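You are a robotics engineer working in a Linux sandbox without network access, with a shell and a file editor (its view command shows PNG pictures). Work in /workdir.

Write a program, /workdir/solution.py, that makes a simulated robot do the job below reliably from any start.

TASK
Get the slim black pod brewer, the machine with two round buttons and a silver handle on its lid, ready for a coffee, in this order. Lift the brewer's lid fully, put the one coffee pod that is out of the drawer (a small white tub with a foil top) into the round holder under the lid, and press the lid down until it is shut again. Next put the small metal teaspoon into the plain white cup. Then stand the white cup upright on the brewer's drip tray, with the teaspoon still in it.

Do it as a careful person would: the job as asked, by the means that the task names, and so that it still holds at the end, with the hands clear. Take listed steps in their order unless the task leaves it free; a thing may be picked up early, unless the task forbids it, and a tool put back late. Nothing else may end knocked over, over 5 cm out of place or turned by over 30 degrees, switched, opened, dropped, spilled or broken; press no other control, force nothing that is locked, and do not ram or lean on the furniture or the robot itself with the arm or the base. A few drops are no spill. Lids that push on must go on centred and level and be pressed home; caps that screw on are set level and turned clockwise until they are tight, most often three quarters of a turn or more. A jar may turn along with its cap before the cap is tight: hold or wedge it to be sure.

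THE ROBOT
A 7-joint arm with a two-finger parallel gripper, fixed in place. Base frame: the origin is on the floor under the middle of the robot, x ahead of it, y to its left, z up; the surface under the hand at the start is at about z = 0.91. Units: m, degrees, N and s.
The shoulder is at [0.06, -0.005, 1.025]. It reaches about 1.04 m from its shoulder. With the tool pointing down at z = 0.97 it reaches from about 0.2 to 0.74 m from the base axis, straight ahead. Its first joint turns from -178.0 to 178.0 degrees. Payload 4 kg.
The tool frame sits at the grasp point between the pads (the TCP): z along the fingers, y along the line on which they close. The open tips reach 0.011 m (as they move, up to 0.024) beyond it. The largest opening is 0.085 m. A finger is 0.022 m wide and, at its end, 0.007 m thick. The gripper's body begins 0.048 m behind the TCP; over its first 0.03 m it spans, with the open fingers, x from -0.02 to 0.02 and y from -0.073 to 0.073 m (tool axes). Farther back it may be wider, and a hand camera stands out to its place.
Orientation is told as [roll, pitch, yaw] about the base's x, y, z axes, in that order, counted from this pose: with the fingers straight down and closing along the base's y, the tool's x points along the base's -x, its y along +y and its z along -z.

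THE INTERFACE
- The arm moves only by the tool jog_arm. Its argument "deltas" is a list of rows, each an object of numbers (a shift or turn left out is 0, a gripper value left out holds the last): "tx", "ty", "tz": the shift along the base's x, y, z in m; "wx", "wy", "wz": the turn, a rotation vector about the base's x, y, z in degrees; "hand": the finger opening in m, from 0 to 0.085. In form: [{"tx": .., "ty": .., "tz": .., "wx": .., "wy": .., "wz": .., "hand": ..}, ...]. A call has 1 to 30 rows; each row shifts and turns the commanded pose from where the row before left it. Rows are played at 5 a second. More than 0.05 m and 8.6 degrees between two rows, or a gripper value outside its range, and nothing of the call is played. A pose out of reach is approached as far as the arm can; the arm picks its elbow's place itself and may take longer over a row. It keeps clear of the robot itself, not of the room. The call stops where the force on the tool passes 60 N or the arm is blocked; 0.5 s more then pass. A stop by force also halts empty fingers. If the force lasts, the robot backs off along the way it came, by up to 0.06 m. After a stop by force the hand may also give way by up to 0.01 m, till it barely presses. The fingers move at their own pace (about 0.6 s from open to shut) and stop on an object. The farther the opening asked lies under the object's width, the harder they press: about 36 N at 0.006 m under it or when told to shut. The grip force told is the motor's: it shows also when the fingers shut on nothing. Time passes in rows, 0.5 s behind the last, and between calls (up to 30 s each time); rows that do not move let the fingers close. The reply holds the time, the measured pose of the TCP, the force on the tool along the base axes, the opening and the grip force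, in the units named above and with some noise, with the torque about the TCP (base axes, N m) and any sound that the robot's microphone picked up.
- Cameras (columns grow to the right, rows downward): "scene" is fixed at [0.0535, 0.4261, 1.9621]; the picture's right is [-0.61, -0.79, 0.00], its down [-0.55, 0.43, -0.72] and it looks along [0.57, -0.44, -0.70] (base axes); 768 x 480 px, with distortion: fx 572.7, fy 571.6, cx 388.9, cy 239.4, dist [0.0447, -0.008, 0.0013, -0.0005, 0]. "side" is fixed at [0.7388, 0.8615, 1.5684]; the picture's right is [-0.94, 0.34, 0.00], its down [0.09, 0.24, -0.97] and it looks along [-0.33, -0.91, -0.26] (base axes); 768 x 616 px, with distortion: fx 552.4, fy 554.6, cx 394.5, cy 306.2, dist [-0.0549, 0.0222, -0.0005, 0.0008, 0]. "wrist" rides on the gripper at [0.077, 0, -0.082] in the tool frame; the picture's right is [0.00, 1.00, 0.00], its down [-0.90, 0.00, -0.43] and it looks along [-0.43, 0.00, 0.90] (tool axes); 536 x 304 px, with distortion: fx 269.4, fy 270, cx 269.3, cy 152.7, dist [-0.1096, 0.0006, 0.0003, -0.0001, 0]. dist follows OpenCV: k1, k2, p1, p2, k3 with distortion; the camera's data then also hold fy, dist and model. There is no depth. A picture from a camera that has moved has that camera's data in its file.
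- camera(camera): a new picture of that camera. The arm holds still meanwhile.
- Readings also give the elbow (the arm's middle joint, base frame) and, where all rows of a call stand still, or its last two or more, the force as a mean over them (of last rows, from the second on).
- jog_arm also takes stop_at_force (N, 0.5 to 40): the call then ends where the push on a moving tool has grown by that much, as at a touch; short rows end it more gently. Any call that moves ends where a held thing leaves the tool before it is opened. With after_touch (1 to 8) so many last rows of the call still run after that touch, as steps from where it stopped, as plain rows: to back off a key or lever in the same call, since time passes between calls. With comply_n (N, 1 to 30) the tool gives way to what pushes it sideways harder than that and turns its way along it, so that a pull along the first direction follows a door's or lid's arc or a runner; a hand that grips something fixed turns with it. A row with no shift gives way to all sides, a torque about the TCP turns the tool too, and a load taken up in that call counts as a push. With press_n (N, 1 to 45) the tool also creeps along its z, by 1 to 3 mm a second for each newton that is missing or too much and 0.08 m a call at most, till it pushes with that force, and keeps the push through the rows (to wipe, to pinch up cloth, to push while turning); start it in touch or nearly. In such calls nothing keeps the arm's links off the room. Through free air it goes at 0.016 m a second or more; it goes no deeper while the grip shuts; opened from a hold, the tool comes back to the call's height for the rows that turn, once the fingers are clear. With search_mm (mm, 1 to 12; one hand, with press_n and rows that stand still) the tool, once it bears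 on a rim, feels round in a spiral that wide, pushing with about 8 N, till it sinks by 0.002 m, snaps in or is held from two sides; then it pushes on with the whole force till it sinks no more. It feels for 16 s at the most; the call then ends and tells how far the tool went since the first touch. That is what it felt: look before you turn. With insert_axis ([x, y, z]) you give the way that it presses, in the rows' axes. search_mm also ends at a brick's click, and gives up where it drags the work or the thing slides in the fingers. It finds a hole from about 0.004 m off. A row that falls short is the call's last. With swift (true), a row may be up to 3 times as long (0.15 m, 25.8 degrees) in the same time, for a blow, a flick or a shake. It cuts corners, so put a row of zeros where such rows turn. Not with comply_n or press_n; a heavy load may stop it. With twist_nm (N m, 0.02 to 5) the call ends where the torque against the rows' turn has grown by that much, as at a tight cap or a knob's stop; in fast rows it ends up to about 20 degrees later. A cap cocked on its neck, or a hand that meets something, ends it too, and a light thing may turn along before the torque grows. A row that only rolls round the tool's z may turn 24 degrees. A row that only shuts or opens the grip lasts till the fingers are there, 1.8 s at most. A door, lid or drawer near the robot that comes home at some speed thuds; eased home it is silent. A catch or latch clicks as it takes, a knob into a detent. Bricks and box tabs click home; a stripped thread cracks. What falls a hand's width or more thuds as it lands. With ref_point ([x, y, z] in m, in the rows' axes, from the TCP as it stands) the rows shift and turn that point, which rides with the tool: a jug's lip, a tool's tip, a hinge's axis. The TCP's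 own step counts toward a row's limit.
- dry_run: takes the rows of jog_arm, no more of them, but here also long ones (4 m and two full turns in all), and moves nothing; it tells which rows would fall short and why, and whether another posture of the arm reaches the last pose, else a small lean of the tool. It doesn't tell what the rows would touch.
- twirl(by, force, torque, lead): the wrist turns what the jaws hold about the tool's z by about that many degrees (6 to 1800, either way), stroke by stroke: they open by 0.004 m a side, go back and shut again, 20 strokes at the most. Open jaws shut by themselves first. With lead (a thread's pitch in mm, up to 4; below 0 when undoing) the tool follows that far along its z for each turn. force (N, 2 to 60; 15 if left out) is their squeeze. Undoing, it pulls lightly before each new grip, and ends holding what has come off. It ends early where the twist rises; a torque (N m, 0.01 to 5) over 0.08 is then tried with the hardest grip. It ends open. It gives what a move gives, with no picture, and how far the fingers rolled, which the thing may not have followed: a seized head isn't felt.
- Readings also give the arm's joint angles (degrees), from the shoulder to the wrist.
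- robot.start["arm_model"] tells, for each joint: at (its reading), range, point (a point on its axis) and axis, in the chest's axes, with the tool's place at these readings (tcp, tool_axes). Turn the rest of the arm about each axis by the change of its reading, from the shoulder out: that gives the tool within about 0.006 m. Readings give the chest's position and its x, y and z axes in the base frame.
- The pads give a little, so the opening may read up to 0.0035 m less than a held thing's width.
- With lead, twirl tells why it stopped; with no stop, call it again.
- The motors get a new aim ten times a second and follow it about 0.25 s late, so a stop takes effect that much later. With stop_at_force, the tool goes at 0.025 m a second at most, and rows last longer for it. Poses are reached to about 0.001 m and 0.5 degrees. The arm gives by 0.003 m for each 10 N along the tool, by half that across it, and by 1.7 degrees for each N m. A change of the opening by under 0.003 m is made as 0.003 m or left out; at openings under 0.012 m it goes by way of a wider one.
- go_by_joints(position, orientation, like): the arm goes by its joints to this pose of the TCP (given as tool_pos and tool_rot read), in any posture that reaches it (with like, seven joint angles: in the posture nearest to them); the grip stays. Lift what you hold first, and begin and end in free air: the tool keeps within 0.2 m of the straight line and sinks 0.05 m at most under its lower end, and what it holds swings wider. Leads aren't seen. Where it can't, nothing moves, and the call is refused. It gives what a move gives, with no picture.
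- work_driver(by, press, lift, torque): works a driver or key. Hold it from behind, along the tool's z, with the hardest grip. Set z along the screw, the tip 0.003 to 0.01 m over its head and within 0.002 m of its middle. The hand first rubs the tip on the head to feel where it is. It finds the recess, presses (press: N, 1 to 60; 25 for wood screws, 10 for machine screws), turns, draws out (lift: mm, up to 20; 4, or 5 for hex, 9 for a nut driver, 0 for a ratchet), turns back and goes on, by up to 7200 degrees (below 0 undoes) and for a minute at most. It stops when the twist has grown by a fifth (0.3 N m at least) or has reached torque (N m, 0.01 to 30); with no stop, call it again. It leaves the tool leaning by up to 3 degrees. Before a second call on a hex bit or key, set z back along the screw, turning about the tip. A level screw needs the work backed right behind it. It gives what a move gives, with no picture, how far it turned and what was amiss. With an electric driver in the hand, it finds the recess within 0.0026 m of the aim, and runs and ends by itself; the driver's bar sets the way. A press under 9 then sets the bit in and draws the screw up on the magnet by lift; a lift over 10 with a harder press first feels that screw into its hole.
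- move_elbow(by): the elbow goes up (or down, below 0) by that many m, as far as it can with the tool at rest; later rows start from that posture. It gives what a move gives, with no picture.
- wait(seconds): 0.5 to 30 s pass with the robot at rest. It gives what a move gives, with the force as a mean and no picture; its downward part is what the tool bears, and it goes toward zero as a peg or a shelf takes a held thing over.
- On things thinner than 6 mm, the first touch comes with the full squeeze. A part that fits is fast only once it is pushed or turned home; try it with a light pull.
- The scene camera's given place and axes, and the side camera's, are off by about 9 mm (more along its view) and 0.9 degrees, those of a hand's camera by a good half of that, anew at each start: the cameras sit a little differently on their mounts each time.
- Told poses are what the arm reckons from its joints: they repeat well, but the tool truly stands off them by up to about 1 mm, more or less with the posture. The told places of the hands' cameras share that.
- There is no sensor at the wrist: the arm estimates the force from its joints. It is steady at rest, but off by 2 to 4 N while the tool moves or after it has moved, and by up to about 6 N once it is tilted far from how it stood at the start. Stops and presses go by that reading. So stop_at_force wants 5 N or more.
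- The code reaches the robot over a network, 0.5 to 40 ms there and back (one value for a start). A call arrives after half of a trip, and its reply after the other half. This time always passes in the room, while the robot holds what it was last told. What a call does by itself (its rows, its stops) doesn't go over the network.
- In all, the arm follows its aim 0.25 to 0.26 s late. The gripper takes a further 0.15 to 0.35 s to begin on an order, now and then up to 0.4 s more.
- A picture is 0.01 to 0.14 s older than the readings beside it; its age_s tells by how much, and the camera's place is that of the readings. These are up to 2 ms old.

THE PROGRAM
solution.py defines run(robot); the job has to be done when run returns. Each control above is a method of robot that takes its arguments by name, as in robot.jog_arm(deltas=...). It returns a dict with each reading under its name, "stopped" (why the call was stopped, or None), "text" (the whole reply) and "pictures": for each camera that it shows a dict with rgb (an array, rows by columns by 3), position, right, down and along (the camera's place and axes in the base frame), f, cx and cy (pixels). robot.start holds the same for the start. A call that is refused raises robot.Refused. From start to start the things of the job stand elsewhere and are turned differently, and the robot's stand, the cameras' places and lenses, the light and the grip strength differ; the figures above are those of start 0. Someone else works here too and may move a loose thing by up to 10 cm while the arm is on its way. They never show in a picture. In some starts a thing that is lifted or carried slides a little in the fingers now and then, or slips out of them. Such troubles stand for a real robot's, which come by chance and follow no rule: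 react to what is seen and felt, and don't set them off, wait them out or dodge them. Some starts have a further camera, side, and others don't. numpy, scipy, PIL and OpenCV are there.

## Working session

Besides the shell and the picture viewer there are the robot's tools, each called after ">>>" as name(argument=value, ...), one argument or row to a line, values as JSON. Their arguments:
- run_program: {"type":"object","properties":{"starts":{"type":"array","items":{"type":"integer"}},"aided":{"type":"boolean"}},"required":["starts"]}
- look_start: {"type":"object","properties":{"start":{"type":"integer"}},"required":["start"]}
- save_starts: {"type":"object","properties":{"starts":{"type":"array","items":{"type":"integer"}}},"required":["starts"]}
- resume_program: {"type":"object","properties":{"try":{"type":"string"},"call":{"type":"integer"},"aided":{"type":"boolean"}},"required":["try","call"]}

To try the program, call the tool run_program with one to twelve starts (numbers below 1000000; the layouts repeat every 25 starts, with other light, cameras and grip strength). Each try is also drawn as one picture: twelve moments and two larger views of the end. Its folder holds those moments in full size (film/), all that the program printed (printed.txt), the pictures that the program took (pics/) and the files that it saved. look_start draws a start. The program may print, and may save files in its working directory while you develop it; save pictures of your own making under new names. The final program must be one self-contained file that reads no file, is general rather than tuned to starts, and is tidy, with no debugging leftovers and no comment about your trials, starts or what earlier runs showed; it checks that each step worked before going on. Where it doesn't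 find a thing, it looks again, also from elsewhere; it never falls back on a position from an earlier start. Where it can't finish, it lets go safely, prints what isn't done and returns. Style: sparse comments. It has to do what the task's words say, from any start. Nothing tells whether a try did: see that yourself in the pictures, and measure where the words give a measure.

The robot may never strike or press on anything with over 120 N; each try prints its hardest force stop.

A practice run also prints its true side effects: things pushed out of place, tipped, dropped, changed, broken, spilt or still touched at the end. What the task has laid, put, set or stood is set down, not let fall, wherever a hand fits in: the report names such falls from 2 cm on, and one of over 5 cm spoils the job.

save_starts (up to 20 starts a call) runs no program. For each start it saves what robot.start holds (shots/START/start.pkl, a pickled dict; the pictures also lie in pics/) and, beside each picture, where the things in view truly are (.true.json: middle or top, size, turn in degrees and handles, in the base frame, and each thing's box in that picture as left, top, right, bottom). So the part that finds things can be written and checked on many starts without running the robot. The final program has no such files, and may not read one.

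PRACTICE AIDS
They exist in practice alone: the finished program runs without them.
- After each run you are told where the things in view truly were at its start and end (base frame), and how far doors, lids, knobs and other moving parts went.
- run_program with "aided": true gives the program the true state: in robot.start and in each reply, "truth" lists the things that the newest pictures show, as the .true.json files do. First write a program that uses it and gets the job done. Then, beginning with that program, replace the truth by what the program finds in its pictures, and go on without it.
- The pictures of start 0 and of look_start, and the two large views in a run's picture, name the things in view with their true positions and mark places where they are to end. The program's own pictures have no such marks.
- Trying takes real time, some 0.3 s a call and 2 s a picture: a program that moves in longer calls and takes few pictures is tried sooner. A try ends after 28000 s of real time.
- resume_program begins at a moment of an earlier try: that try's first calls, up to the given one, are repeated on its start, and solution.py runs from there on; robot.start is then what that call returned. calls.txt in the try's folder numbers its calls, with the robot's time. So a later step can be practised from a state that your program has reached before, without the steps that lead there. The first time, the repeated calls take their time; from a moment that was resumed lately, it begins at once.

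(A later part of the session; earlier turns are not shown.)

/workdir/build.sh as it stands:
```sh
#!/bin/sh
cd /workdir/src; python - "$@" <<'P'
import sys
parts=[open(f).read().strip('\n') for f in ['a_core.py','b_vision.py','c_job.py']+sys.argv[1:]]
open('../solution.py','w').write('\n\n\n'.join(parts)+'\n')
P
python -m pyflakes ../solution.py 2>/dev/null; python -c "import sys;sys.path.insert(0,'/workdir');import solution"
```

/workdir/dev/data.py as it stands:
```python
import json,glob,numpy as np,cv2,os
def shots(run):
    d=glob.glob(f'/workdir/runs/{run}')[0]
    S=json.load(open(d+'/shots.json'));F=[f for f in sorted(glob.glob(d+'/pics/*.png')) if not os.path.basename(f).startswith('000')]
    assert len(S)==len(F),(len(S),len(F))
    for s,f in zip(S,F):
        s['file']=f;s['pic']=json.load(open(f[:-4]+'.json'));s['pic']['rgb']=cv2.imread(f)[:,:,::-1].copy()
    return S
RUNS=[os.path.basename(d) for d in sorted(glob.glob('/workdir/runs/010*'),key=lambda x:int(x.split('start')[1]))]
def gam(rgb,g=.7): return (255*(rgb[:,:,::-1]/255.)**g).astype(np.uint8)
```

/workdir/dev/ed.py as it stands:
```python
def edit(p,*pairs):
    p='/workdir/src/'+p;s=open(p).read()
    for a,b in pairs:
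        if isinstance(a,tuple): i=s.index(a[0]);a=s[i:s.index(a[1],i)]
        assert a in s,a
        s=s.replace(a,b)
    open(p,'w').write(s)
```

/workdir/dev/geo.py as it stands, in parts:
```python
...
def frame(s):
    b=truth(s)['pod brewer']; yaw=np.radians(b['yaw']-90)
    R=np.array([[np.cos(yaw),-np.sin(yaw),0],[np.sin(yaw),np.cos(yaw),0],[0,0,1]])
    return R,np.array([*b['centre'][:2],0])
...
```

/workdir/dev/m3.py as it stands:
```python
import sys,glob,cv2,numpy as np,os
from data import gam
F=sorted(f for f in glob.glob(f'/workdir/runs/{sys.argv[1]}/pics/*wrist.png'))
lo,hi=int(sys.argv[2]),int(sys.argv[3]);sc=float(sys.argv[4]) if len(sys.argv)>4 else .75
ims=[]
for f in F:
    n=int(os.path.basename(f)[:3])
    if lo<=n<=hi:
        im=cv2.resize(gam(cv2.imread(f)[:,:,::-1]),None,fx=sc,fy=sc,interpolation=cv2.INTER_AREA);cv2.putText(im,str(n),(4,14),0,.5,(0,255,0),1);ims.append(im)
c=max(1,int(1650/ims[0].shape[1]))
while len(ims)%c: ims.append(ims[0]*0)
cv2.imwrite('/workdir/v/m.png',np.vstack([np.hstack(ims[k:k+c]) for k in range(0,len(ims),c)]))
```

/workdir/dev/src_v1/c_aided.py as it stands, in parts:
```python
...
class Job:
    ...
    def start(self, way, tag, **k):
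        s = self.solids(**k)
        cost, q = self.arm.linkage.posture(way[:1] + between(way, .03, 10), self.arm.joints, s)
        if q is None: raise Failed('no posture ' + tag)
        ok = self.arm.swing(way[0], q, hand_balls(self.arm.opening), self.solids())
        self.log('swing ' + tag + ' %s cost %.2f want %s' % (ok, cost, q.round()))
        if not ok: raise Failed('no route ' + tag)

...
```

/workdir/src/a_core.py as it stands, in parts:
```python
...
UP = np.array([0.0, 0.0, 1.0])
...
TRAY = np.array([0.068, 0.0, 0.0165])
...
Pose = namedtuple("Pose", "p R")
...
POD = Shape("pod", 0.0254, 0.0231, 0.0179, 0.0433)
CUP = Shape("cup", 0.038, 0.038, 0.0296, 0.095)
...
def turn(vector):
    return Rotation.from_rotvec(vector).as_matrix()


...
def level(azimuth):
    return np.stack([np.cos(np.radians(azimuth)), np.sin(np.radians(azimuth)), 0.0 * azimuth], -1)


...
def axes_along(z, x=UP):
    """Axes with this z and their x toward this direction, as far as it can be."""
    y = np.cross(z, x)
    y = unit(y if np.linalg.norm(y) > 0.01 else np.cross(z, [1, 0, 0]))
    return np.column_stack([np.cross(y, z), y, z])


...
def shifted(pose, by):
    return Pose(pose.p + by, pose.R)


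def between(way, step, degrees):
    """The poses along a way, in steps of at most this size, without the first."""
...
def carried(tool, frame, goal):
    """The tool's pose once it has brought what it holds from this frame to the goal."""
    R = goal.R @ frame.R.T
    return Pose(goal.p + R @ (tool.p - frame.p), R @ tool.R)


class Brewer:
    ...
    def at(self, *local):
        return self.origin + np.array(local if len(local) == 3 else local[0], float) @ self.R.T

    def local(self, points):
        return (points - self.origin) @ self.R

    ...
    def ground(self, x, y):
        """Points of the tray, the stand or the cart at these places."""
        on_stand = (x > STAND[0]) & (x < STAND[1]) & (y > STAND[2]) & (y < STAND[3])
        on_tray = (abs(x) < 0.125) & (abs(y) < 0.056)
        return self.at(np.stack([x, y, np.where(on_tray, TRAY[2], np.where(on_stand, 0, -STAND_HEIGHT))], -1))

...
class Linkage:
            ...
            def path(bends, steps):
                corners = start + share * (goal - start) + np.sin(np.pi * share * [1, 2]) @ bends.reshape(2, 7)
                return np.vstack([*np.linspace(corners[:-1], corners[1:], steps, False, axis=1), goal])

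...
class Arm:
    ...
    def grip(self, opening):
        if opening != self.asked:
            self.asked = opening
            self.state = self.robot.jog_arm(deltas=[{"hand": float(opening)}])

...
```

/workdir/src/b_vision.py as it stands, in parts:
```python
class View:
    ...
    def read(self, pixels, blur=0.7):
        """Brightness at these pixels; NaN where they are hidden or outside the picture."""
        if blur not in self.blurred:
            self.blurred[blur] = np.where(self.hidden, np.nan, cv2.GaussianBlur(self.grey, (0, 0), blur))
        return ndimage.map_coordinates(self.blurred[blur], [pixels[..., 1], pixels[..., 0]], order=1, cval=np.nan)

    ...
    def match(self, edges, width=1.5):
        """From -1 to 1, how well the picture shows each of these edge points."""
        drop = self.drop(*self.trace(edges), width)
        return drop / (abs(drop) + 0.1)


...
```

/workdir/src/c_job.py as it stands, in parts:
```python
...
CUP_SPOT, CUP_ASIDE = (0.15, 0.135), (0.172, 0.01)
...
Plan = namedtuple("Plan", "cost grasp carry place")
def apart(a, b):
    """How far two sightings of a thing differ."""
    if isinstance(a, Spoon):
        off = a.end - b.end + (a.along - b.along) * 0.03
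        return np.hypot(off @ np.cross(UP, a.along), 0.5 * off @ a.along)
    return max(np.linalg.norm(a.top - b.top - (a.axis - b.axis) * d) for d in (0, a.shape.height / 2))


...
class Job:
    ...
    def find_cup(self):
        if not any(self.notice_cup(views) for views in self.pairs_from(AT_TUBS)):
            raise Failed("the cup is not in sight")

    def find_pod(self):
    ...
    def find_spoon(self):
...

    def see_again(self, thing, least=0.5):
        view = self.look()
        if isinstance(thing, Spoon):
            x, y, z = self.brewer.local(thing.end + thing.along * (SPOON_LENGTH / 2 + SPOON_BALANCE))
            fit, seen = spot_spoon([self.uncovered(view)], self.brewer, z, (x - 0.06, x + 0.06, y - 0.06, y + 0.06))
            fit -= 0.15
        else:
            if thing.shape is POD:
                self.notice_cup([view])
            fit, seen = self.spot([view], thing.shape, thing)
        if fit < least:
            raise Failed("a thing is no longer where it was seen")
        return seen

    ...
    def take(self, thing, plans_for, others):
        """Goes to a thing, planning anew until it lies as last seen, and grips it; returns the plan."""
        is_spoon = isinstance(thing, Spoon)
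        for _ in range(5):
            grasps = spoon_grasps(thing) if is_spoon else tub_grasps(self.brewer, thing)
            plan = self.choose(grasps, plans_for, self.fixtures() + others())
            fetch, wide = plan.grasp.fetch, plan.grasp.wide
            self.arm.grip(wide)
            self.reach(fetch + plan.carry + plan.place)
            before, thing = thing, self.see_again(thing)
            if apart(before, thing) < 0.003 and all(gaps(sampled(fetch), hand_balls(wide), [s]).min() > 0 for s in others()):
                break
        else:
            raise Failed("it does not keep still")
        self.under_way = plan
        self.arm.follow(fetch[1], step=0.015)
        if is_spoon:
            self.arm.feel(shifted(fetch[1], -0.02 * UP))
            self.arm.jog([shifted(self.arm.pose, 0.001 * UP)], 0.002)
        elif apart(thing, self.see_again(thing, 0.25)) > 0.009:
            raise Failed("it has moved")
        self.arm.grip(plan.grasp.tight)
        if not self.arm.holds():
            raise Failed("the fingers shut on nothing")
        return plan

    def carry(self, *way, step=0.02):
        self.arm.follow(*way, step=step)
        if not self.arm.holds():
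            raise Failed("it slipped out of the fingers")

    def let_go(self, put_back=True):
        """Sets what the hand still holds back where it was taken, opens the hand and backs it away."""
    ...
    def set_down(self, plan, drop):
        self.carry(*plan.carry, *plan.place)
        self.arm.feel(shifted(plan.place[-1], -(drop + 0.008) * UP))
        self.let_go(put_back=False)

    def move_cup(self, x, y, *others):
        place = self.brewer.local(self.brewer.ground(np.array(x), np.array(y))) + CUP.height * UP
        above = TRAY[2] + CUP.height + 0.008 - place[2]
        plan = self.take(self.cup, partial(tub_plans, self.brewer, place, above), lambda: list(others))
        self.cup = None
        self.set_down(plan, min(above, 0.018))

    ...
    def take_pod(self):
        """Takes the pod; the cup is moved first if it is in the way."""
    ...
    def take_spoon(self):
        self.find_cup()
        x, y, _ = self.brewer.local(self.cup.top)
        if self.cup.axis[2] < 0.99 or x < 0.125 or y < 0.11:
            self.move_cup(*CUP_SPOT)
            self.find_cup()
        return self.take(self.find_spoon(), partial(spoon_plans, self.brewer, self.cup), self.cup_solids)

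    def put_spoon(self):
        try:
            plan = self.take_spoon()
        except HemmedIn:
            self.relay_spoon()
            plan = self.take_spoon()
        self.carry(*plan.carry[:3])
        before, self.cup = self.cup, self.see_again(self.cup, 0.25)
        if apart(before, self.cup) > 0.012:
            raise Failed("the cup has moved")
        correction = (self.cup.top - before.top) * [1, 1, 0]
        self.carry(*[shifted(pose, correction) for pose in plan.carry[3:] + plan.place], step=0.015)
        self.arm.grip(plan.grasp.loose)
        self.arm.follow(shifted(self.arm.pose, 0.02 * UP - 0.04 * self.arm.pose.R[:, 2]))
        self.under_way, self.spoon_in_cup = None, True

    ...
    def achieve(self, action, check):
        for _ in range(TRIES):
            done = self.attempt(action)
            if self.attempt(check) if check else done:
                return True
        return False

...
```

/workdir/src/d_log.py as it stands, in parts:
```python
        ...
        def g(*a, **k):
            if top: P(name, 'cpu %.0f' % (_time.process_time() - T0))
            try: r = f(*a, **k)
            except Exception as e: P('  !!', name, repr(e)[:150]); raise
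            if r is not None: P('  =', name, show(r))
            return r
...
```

```bash
cd /workdir && cat > src/e_hook.py <<'E'
import os as _os, re as _re
def hook(job):
    m = _re.search(r'start(\d+)', _os.getcwd()); print(_os.getcwd())
    k = int(m[1]) // 25 % 100 if m else 0
    job.achieve(job.find_brewer, None); B = job.brewer
    def spoon_to(x, y, a, aside=False):
        job.find_cup()
        if aside: job.move_cup(*CUP_ASIDE); job.find_cup()
        def plans(g):
            along = level(B.facing + a); laid = carried(g.tool, g.frame, Pose(B.at(x, y, .002) + along * .0675, axes_along(UP, along)))
            yield Plan(0, g, [shifted(g.tool, .022 * UP), shifted(laid, .022 * UP)], [shifted(laid, .01 * UP)])
        job.set_down(job.take(job.find_spoon(), plans, job.cup_solids), .01)
        if aside: job.find_cup(); job.move_cup(.145, .135)
    def spoon_drop(n, f=1.):
        p = job.take_spoon(); w = [p.grasp.tool] + p.carry
        job.carry(*w[1:n], between(w[n - 1:n + 1], .002, 1)[int(f * (len(between(w[n - 1:n + 1], .002, 1)) - 1))]); job.arm.grip(.012); job.let_go()
    def pod_to(x, y):
        pl = B.local(B.ground(np.array(x), np.array(y))) + POD.height * UP
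        job.set_down(job.take(job.find_pod(), partial(tub_plans, B, pl, .008 + max(0, .0165 + POD.height - pl[2])), job.cup_solids), .018)
    def pod_drop(x, y, z, roll=0, pitch=0):
        p = job.take_pod(); g = p.grasp
        R = B.R @ turn([np.radians(roll), 0, 0]) @ turn([0, np.radians(pitch), 0])
        job.carry(*p.carry[:2], carried(g.tool, g.frame, Pose(B.at(.17, y, .13), R)), carried(g.tool, g.frame, Pose(B.at(x, y, z), R))); job.let_go(False)
    def cup_to(x, y): job.find_cup(); job.move_cup(x, y)
    def cup_drop(x, y, z=.024):
        job.achieve(job.put_spoon, job.spoon_is_in)
        p = job.take(job.cup, partial(tub_plans, B, TRAY + CUP.height * UP, .008), list); g = p.grasp; job.cup = None
        job.carry(*p.carry[:3], carried(g.tool, g.frame, Pose(B.at(x, y, z + CUP.height), g.frame.R))); job.let_go(False)
    SP, PD = [(job.put_spoon, job.spoon_is_in), (job.set_cup, job.cup_is_set)], [(job.lift_lid, job.lid_is_up), (job.load_pod, job.pod_is_in)]
    def pod_away(): job.achieve(*PD[0]); job.achieve(*PD[1]); job.achieve(job.shut_lid, job.lid_is_shut)
    def up(): job.achieve(*PD[0])
    C = {40: (lambda: spoon_to(-.082, .13, 90), SP[:1]), 41: (lambda: spoon_to(-.05, .15, 90), SP[:1]), 42: (lambda: spoon_to(.082, .135, 90, True), SP[:1]),
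         43: (lambda: spoon_drop(2, .2), SP[:1]), 44: (lambda: spoon_drop(2, .6), SP[:1]), 45: (lambda: spoon_drop(3), SP[:1]), 46: (lambda: spoon_drop(4, .5), SP[:1]),
         47: (lambda: spoon_to(-.07, .142, 90), SP[:1]),
         50: (lambda: (up(), pod_to(.03, -.028)), PD[1:]), 51: (lambda: (up(), pod_to(.03, .028)), PD[1:]), 52: (lambda: (up(), pod_drop(.17, .01, .04, 85)), PD[1:]),
         53: (lambda: (up(), pod_drop(.17, 0, .14)), PD[1:]), 54: (lambda: (up(), pod_drop(.16, 0, .22)), PD[1:]), 55: (lambda: (up(), pod_drop(.1, 0, .08, 70)), PD[1:]),
         56: (lambda: (up(), pod_drop(.13, 0, .066)), PD[1:]),
         60: (lambda: cup_to(.088, .113), PD + [(job.shut_lid, job.lid_is_shut)] + SP), 61: (lambda: cup_to(.175, .06), PD + [(job.shut_lid, job.lid_is_shut)] + SP),
         62: (lambda: cup_to(.06, .145), SP[:1]), 63: (lambda: (pod_away(), cup_drop(.135, 0)), SP[1:]), 64: (lambda: (pod_away(), cup_drop(.17, .0)), SP[1:]),
         65: (lambda: (pod_away(), cup_drop(.11, .0)), SP[1:])}
    if k in C:
        C[k][0](); print('--- set up', k); job.cup = None if k < 63 else job.cup
        job.work = lambda: print([job.achieve(*s) for s in C[k][1]])
E
./build.sh d_log.py e_hook.py
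```

```text
(no output)
```

>>> run_program(
  starts=[1000,1026,1052],
  aided=true,
)

```text
start 1000: the program crashed; ended at 24 s after 20 calls; force stops 0; side effects: none; picture: runs/019_start1000/film.png
truly, at the start (base frame, m): brewer lid middle [0.642, 0.171, 1.272], turned to 0.0 degrees (shut 0.0, open 80.0); dark roast pod middle [0.615, 0.198, 1.043], turned 135.0 degrees; teaspoon middle [0.573, 0.049, 1.007], turned 135.0 degrees; coffee cup middle [0.481, 0.141, 1.053], turned 135.0 degrees; brewer's drip tray top [0.631, 0.182, 1.022], turned 135.0 degrees; dishwasher tablet middle [0.468, -0.154, 0.922], turned 135.0 degrees; dishwasher tablet middle [0.511, -0.197, 0.922], turned 135.0 degrees; dishwasher tablet middle [0.437, -0.185, 0.922], turned 135.0 degrees; tablet tray middle [0.474, -0.191, 0.922], turned 135.0 degrees; dishwasher tablet middle [0.479, -0.228, 0.922], turned 135.0 degrees; pod stand middle [0.606, 0.118, 0.962], turned -135.0 degrees; pod brewer middle [0.679, 0.134, 1.131], turned -135.0 degrees; blue tumbler middle [0.339, -0.339, 0.992], turned 135.0 degrees; brewer tank middle [0.734, 0.079, 1.25], turned -135.0 degrees; pod drawer middle [0.564, 0.161, 0.939], slid to 0.0 (shut 0.0, open 0.25); large cup button middle [0.614, 0.168, 1.286], slid to -0.0 (shut 0.0, open 0.002)
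truly, at the end (base frame, m): brewer lid middle [0.642, 0.171, 1.272], turned to 0.0 degrees (shut 0.0, open 80.0); dark roast pod middle [0.615, 0.198, 1.043], turned 135.0 degrees; brewer top [0.633, 0.18, 1.207], turned -135.0 degrees; teaspoon middle [0.573, 0.049, 1.007], turned 135.0 degrees; coffee cup middle [0.481, 0.141, 1.053], turned 135.0 degrees; brewer's drip tray top [0.631, 0.182, 1.022], turned 135.0 degrees; large cup button middle [0.614, 0.168, 1.286], slid to -0.0 (shut 0.0, open 0.002); small cup button middle [0.645, 0.199, 1.286], slid to -0.0 (shut 0.0, open 0.002); pod brewer middle [0.679, 0.134, 1.131], turned -135.0 degrees; pod stand middle [0.606, 0.118, 0.962], turned -135.0 degrees; brewer tank middle [0.734, 0.079, 1.25], turned -135.0 degrees; pod drawer middle [0.564, 0.161, 0.939], slid to 0.0 (shut 0.0, open 0.25); ice button middle [0.773, 0.337, 1.18], slid to -0.0 (shut 0.0, open 0.002); coffee pod box middle [0.798, -0.051, 1.332], turned -135.0 degrees; dishwasher tablet middle [0.468, -0.154, 0.922], turned 135.0 degrees; ice maker lid middle [0.846, 0.264, 1.241], turned to -0.0 degrees (shut 0.0, open 85.0)
truly, parts that move: brewer lid turns from 0 (shut) to 80 (open) degrees: 0 at the start, 0 to 0 on the way, 0 at the end; pod drawer slides from 0 (shut) to 250 (open) mm: 0 at the start, 0 to 0 on the way, 0 at the end; large cup button slides from 0 (shut) to 2 (open) mm: -0 at the start, -0 to -0 on the way, -0 at the end; small cup button slides from 0 (shut) to 2 (open) mm: -0 at the start, -0 to -0 on the way, -0 at the end; ice button slides from 0 (shut) to 2 (open) mm: -0 at the start, -0 to -0 on the way, -0 at the end; ice maker lid turns from 0 (shut) to 85 (open) degrees: -0 at the start, -0 to -0 on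 the way, -0 at the end
/workdir/runs/019_start1000
Traceback (most recent call last):
  File "solution.py", line 1391, in run
    try: G.get('hook', lambda job: None)(job); job.work()
         ~~~~~~~~~~~~~~~~~~~~~~~~~~~~~~~^^^^^
  File "solution.py", line 1437, in hook
    C[k][0](); print('--- set up', k); job.cup = None if k < 63 else job.cup
    ~~~~~~~^^
  File "solution.py", line 1427, in <lambda>
    C = {40: (lambda: spoon_to(-.082, .13, 90), SP[:1]), 41: (lambda: spoon_to(-.05, .15, 90), SP[:1]), 42: (lambda: spoon_to(.082, .135, 90, True), SP[:1]),
                      ~~~~~~~~^^^^^^^^^^^^^^^^
  File "solution.py", line 1407, in spoon_to
    job.set_down(job.take(job.find_spoon(), plans, job.cup_solids), .01)
                 ~~~~~~~~^^^^^^^^^^^^^^^^^^^^^^^^^^^^^^^^^^^^^^^^^
  File "solution.py", line 1139, in take
    plan = self.choose(grasps, plans_for, self.fixtures() + others())
  File "solution.py", line 1382, in g
    try: r = f(*a, **k)
             ~^^^^^^^^^
  File "solution.py", line 1131, in choose
    raise HemmedIn("the hand cannot get at it")
<run_path>.HemmedIn: the hand cannot get at it

start 1026: the program crashed; ended at 43 s after 30 calls; force stops 0; side effects: none; picture: runs/019_start1026/film.png
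truly, at the start (base frame, m): brewer lid middle [0.571, 0.1, 1.272], turned to 0.0 degrees (shut 0.0, open 80.0); dark roast pod middle [0.544, 0.127, 1.043], turned 135.0 degrees; teaspoon middle [0.502, -0.021, 1.007], turned 135.0 degrees; coffee cup middle [0.41, 0.071, 1.053], turned 135.0 degrees; brewer's drip tray top [0.56, 0.112, 1.022], turned 135.0 degrees; pod brewer middle [0.608, 0.064, 1.131], turned -135.0 degrees; dishwasher tablet middle [0.397, -0.225, 0.922], turned 135.0 degrees; pod stand middle [0.536, 0.048, 0.962], turned -135.0 degrees; dishwasher tablet middle [0.44, -0.267, 0.922], turned 135.0 degrees; tablet tray middle [0.403, -0.262, 0.922], turned 135.0 degrees; brewer tank middle [0.663, 0.008, 1.25], turned -135.0 degrees; dishwasher tablet middle [0.366, -0.256, 0.922], turned 135.0 degrees; dishwasher tablet middle [0.409, -0.298, 0.922], turned 135.0 degrees; large cup button middle [0.543, 0.098, 1.286], slid to -0.0 (shut 0.0, open 0.002); pod drawer middle [0.493, 0.09, 0.939], slid to 0.0 (shut 0.0, open 0.25); coffee pod box middle [0.727, -0.122, 1.332], turned -135.0 degrees
truly, at the end (base frame, m): brewer lid middle [0.571, 0.1, 1.272], turned to 0.0 degrees (shut 0.0, open 80.0); dark roast pod middle [0.544, 0.127, 1.043], turned 135.0 degrees; teaspoon middle [0.502, -0.021, 1.007], turned 135.0 degrees; coffee cup middle [0.41, 0.071, 1.053], turned 135.0 degrees; brewer's drip tray top [0.56, 0.112, 1.022], turned 135.0 degrees; pod stand middle [0.536, 0.048, 0.962], turned -135.0 degrees; pod brewer middle [0.608, 0.064, 1.131], turned -135.0 degrees; pod drawer middle [0.493, 0.09, 0.939], slid to 0.0 (shut 0.0, open 0.25); brewer tank middle [0.663, 0.008, 1.25], turned -135.0 degrees; large cup button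 middle [0.543, 0.098, 1.286], slid to -0.0 (shut 0.0, open 0.002); dishwasher tablet middle [0.397, -0.225, 0.922], turned 135.0 degrees; dishwasher tablet middle [0.44, -0.267, 0.922], turned 135.0 degrees; small cup button middle [0.574, 0.129, 1.286], slid to -0.0 (shut 0.0, open 0.002); tablet tray middle [0.403, -0.262, 0.922], turned 135.0 degrees; dishwasher tablet middle [0.366, -0.256, 0.922], turned 135.0 degrees; dishwasher tablet middle [0.409, -0.298, 0.922], turned 135.0 degrees
truly, parts that move: brewer lid turns from 0 (shut) to 80 (open) degrees: 0 at the start, 0 to 0 on the way, 0 at the end; large cup button slides from 0 (shut) to 2 (open) mm: -0 at the start, -0 to -0 on the way, -0 at the end; pod drawer slides from 0 (shut) to 250 (open) mm: 0 at the start, 0 to 0 on the way, 0 at the end; small cup button slides from 0 (shut) to 2 (open) mm: -0 at the start, -0 to -0 on the way, -0 at the end; ice button slides from 0 (shut) to 2 (open) mm: -0 at the start, -0 to -0 on the way, -0 at the end; ice maker lid turns from 0 (shut) to 85 (open) degrees: -0 at the start, -0 to -0 on the way, -0 at the end
/workdir/runs/019_start1026
Traceback (most recent call last):
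  File "solution.py", line 1391, in run
    try: G.get('hook', lambda job: None)(job); job.work()
         ~~~~~~~~~~~~~~~~~~~~~~~~~~~~~~~^^^^^
  File "solution.py", line 1437, in hook
    C[k][0](); print('--- set up', k); job.cup = None if k < 63 else job.cup
    ~~~~~~~^^
  File "solution.py", line 1427, in <lambda>
    C = {40: (lambda: spoon_to(-.082, .13, 90), SP[:1]), 41: (lambda: spoon_to(-.05, .15, 90), SP[:1]), 42: (lambda: spoon_to(.082, .135, 90, True), SP[:1]),
                                                                      ~~~~~~~~^^^^^^^^^^^^^^^
  File "solution.py", line 1407, in spoon_to
    job.set_down(job.take(job.find_spoon(), plans, job.cup_solids), .01)
                 ~~~~~~~~^^^^^^^^^^^^^^^^^^^^^^^^^^^^^^^^^^^^^^^^^
  File "solution.py", line 1143, in take
    before, thing = thing, self.see_again(thing)
                           ~~~~~~~~~~~~~~^^^^^^^
  File "solution.py", line 1103, in see_again
    raise Failed("a thing is no longer where it was seen")
<run_path>.Failed: a thing is no longer where it was seen

start 1052: the program ran to its end; ended at 262 s after 170 calls; force stops 0; side effects: none; picture: runs/019_start1052/film.png
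truly, at the start (base frame, m): brewer lid middle [0.483, 0.425, 1.272], turned to 0.0 degrees (shut 0.0, open 80.0); dark roast pod middle [0.445, 0.425, 1.043], turned -180.0 degrees; teaspoon middle [0.52, 0.29, 1.007], turned -180.0 degrees; coffee cup middle [0.39, 0.29, 1.053], turned 180.0 degrees; brewer's drip tray top [0.467, 0.425, 1.022], turned 180.0 degrees; dishwasher tablet middle [0.59, 0.072, 0.922], turned -180.0 degrees; dishwasher tablet middle [0.59, 0.028, 0.922], turned -180.0 degrees; tablet tray middle [0.62, 0.05, 0.922], turned -180.0 degrees; dishwasher tablet middle [0.65, 0.072, 0.922], turned -180.0 degrees; dishwasher tablet middle [0.65, 0.028, 0.922], turned -180.0 degrees; decaf pod middle [0.37, 0.292, 0.95], turned -100.0 degrees; blue tumbler middle [0.629, -0.15, 0.992], turned 180.0 degrees; pod stand middle [0.495, 0.363, 0.962], turned -90.0 degrees; pod drawer middle [0.435, 0.362, 0.939], slid to 0.0 (shut 0.0, open 0.25); pod brewer middle [0.535, 0.425, 1.131], turned -90.0 degrees; hazelnut pod middle [0.37, 0.362, 0.95], turned -140.0 degrees
truly, at the end (base frame, m): brewer lid middle [0.483, 0.425, 1.272], turned to -0.0 degrees (shut 0.0, open 80.0); dark roast pod middle [0.445, 0.425, 1.043], turned -180.0 degrees; brewer top [0.47, 0.425, 1.207], turned -90.0 degrees; teaspoon middle [0.391, 0.31, 1.073], turned 174.0 degrees; coffee cup middle [0.387, 0.29, 1.053], turned -146.0 degrees; brewer's drip tray top [0.467, 0.425, 1.022], turned 180.0 degrees; large cup button middle [0.465, 0.403, 1.286], slid to -0.0 (shut 0.0, open 0.002); small cup button middle [0.465, 0.447, 1.286], slid to -0.0 (shut 0.0, open 0.002); decaf pod middle [0.37, 0.292, 0.95], turned -100.0 degrees; hazelnut pod middle [0.37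, 0.362, 0.95], turned -140.0 degrees; pod brewer middle [0.535, 0.425, 1.131], turned -90.0 degrees; pod drawer middle [0.435, 0.363, 0.939], slid to 0.0 (shut 0.0, open 0.25); pod stand middle [0.495, 0.363, 0.962], turned -90.0 degrees; brewer tank middle [0.613, 0.425, 1.25], turned -90.0 degrees; ice button middle [0.458, 0.635, 1.18], slid to -0.0 (shut 0.0, open 0.002); white cloth middle [0.205, 0.504, 0.921], its own corners [[0.114, 0.56, 0.921], [0.115, 0.559, 0.923], [0.308, 0.522, 0.923], [0.309, 0.523, 0.921]], 58% lying open
truly, parts that move: brewer lid turns from 0 (shut) to 80 (open) degrees: 0 at the start, 0 to 0 on the way, -0 at the end; pod drawer slides from 0 (shut) to 250 (open) mm: 0 at the start, 0 to 0 on the way, 0 at the end; large cup button slides from 0 (shut) to 2 (open) mm: -0 at the start, -0 to -0 on the way, -0 at the end; small cup button slides from 0 (shut) to 2 (open) mm: -0 at the start, -0 to -0 on the way, -0 at the end; ice button slides from 0 (shut) to 2 (open) mm: -0 at the start, -0 to -0 on the way, -0 at the end; ice maker lid turns from 0 (shut) to 85 (open) degrees: -0 at the start, -0 to -0 on the way, -0 at the end
/workdir/runs/019_start1052
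--- set up 42
[True]
```

```bash
cd /workdir/dev && grep -v -E " (jog|go_) " ../runs/019_start1026/log.txt | tail -12; grep -v -E " (jog|go_) |pic|stand_at" ../runs/019_start1052/log.txt | sed -n '12,200p' | cut -c1-100 | grep -v -E "spot_tub|coffee cup"; python m3.py 019_start1026 22 40 1
```

```text
  = calibrate [ 1.   1.3 -8.4  0.9  7.4 -6.5] brewer([-0.8 -0.1  0.1] 0.1 lid 0.0)
  = find_brewer True
    pic 5 wrist
    pic 6 wrist
  = spot_tub 0.759 cup([0.145 0.135 0.048] [0. 0. 1.])
    pic 7 wrist
    pic 8 wrist
  = spot_spoon 0.97 spoon([0.013 0.135 0.002] 3)
  = choose plan(0.09 az 93 pitch 62)
    pic 9 wrist
  = spot_spoon 0.597 spoon([0.017 0.136 0.002] -2)
end cpu 8
move_cup cpu 3
  = choose plan(0.29 az -12 pitch 5)
  = spot_spoon 0.979 spoon([0.012 0.136 0.002] 1)
  = choose plan(0.09 az 91 pitch 62)
  = spot_spoon 0.772 spoon([0.017 0.138 0.002] -2)
  = choose plan(0.00 az 88 pitch 71)
  = spot_spoon 0.862 spoon([0.018 0.14  0.002] -2)
        * teaspoon [0.016 0.135 0.003] 0 0
        * teaspoon [0.079 0.131 0.01 ] 2 0
        * teaspoon [0.079 0.13  0.003] 2 0
        * teaspoon [0.079 0.13  0.002] 2 0
move_cup cpu 11
  = choose plan(0.29 az 5 pitch 14)
put_spoon cpu 13
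  = spot_spoon 0.984 spoon([0.079 0.129 0.002] 2)
  !! choose HemmedIn('the hand cannot get at it')
relay_spoon cpu 17
  = spot_spoon 0.991 spoon([0.08  0.13  0.002] 1)
  !! choose HemmedIn('the hand cannot get at it')
move_cup cpu 21
  = choose plan(0.29 az -12 pitch 5)
  = spot_spoon 0.993 spoon([0.079 0.131 0.002] 2)
  = choose plan(0.01 az 92 pitch 71)
  = spot_spoon 0.954 spoon([0.081 0.131 0.002] -2)
        * teaspoon [0.079 0.13  0.003] 2 0
        * teaspoon [0.012 0.138 0.011] 0 0
        * teaspoon [0.013 0.139 0.003] 0 0
        * teaspoon [0.013 0.139 0.002] 0 0
move_cup cpu 30
  = choose plan(0.29 az 5 pitch 14)
  = spot_spoon 0.989 spoon([0.011 0.139 0.002] 4)
  = choose plan(0.09 az 94 pitch 71)
  = spot_spoon 0.924 spoon([0.015 0.14  0.002] -2)
        * teaspoon [0.012 0.139 0.003] 3 0
        * teaspoon [0.096 0.157 0.128] 4 4
        * teaspoon [0.147 0.115 0.071] 0 66
        * teaspoon [0.144 0.115 0.068] -6 69
spoon_is_in cpu 39
  = cup_contents 0.0726
  = spoon_is_in True
end cpu 41
```

View /workdir/v/m.png

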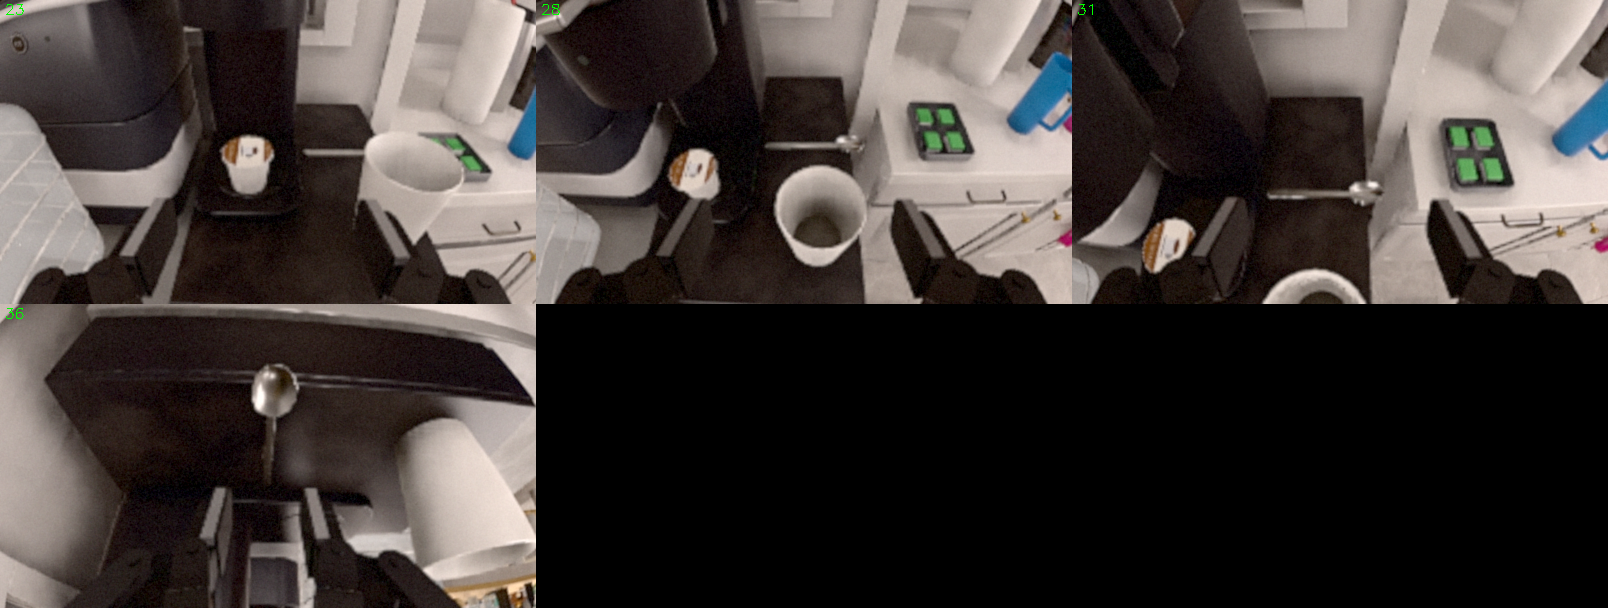

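```bash
cd /workdir && python - <<'E'
import sys;sys.path.insert(0,'dev')
from ed import edit
edit('c_job.py',('def see_again(self, thing, least=0.5):\n','def see_again(self, thing):\n        """The thing as a new picture shows it; a faint likeness will do where it was seen before."""\n'),
('if fit < least:','if fit < (0.22 if apart(thing, seen) < 0.012 else 0.5):'),('self.see_again(thing, 0.25)','self.see_again(thing)'),('self.see_again(self.cup, 0.25)','self.see_again(self.cup)'))
edit('e_hook.py',('spoon_to(-.082, .13, 90)','spoon_to(-.08, .135, 72)'),('spoon_to(-.07, .142, 90)','spoon_to(-.066, .142, 90)'),('; print(_os.getcwd())',''))
E
./build.sh d_log.py e_hook.py; cat > dev/lg.sh <<'E'
#!/bin/sh
# short log
for r in "$@"; do for d in /workdir/runs/$r; do echo "== $(basename $d)"; python - $d <<'P'
import sys,re
L=open(sys.argv[1]+'/log.txt').read().split('\n');out=[];pend={}
L=L[next((i for i,l in enumerate(L) if '= find_brewer' in l),0)+1:]
for l in L:
    m=re.match(r'\s+\* (.*?) ([\[\(\-\d].*)',l)
    if m: pend[m[1].split()[-1]]=re.sub(r'\s+',' ',m[2]);continue
    if re.search(r' (jog|go_) |pic|stand_at|spot_tub|track_|seated|^end',l):
        if re.search(r' (jog|go_) .*\] +[a-zA-Z]',l) and 'feel' not in l and 'touch' not in l: out.append('STOP:'+l.split(']')[-1][:50])
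        continue
    if pend and not l.startswith('  ='): out.append('*'+str(pend).replace("'",''));pend={}
    out.append(re.sub(r' cpu \d+|\s*= |spot_|choose ','',re.sub(r'\s+',' ',l)))
out.append('*'+str(pend).replace("'",''))
print(' | '.join(x for x in out if x))
P
done; done
E
chmod +x dev/lg.sh
```

```text
(no output)
```

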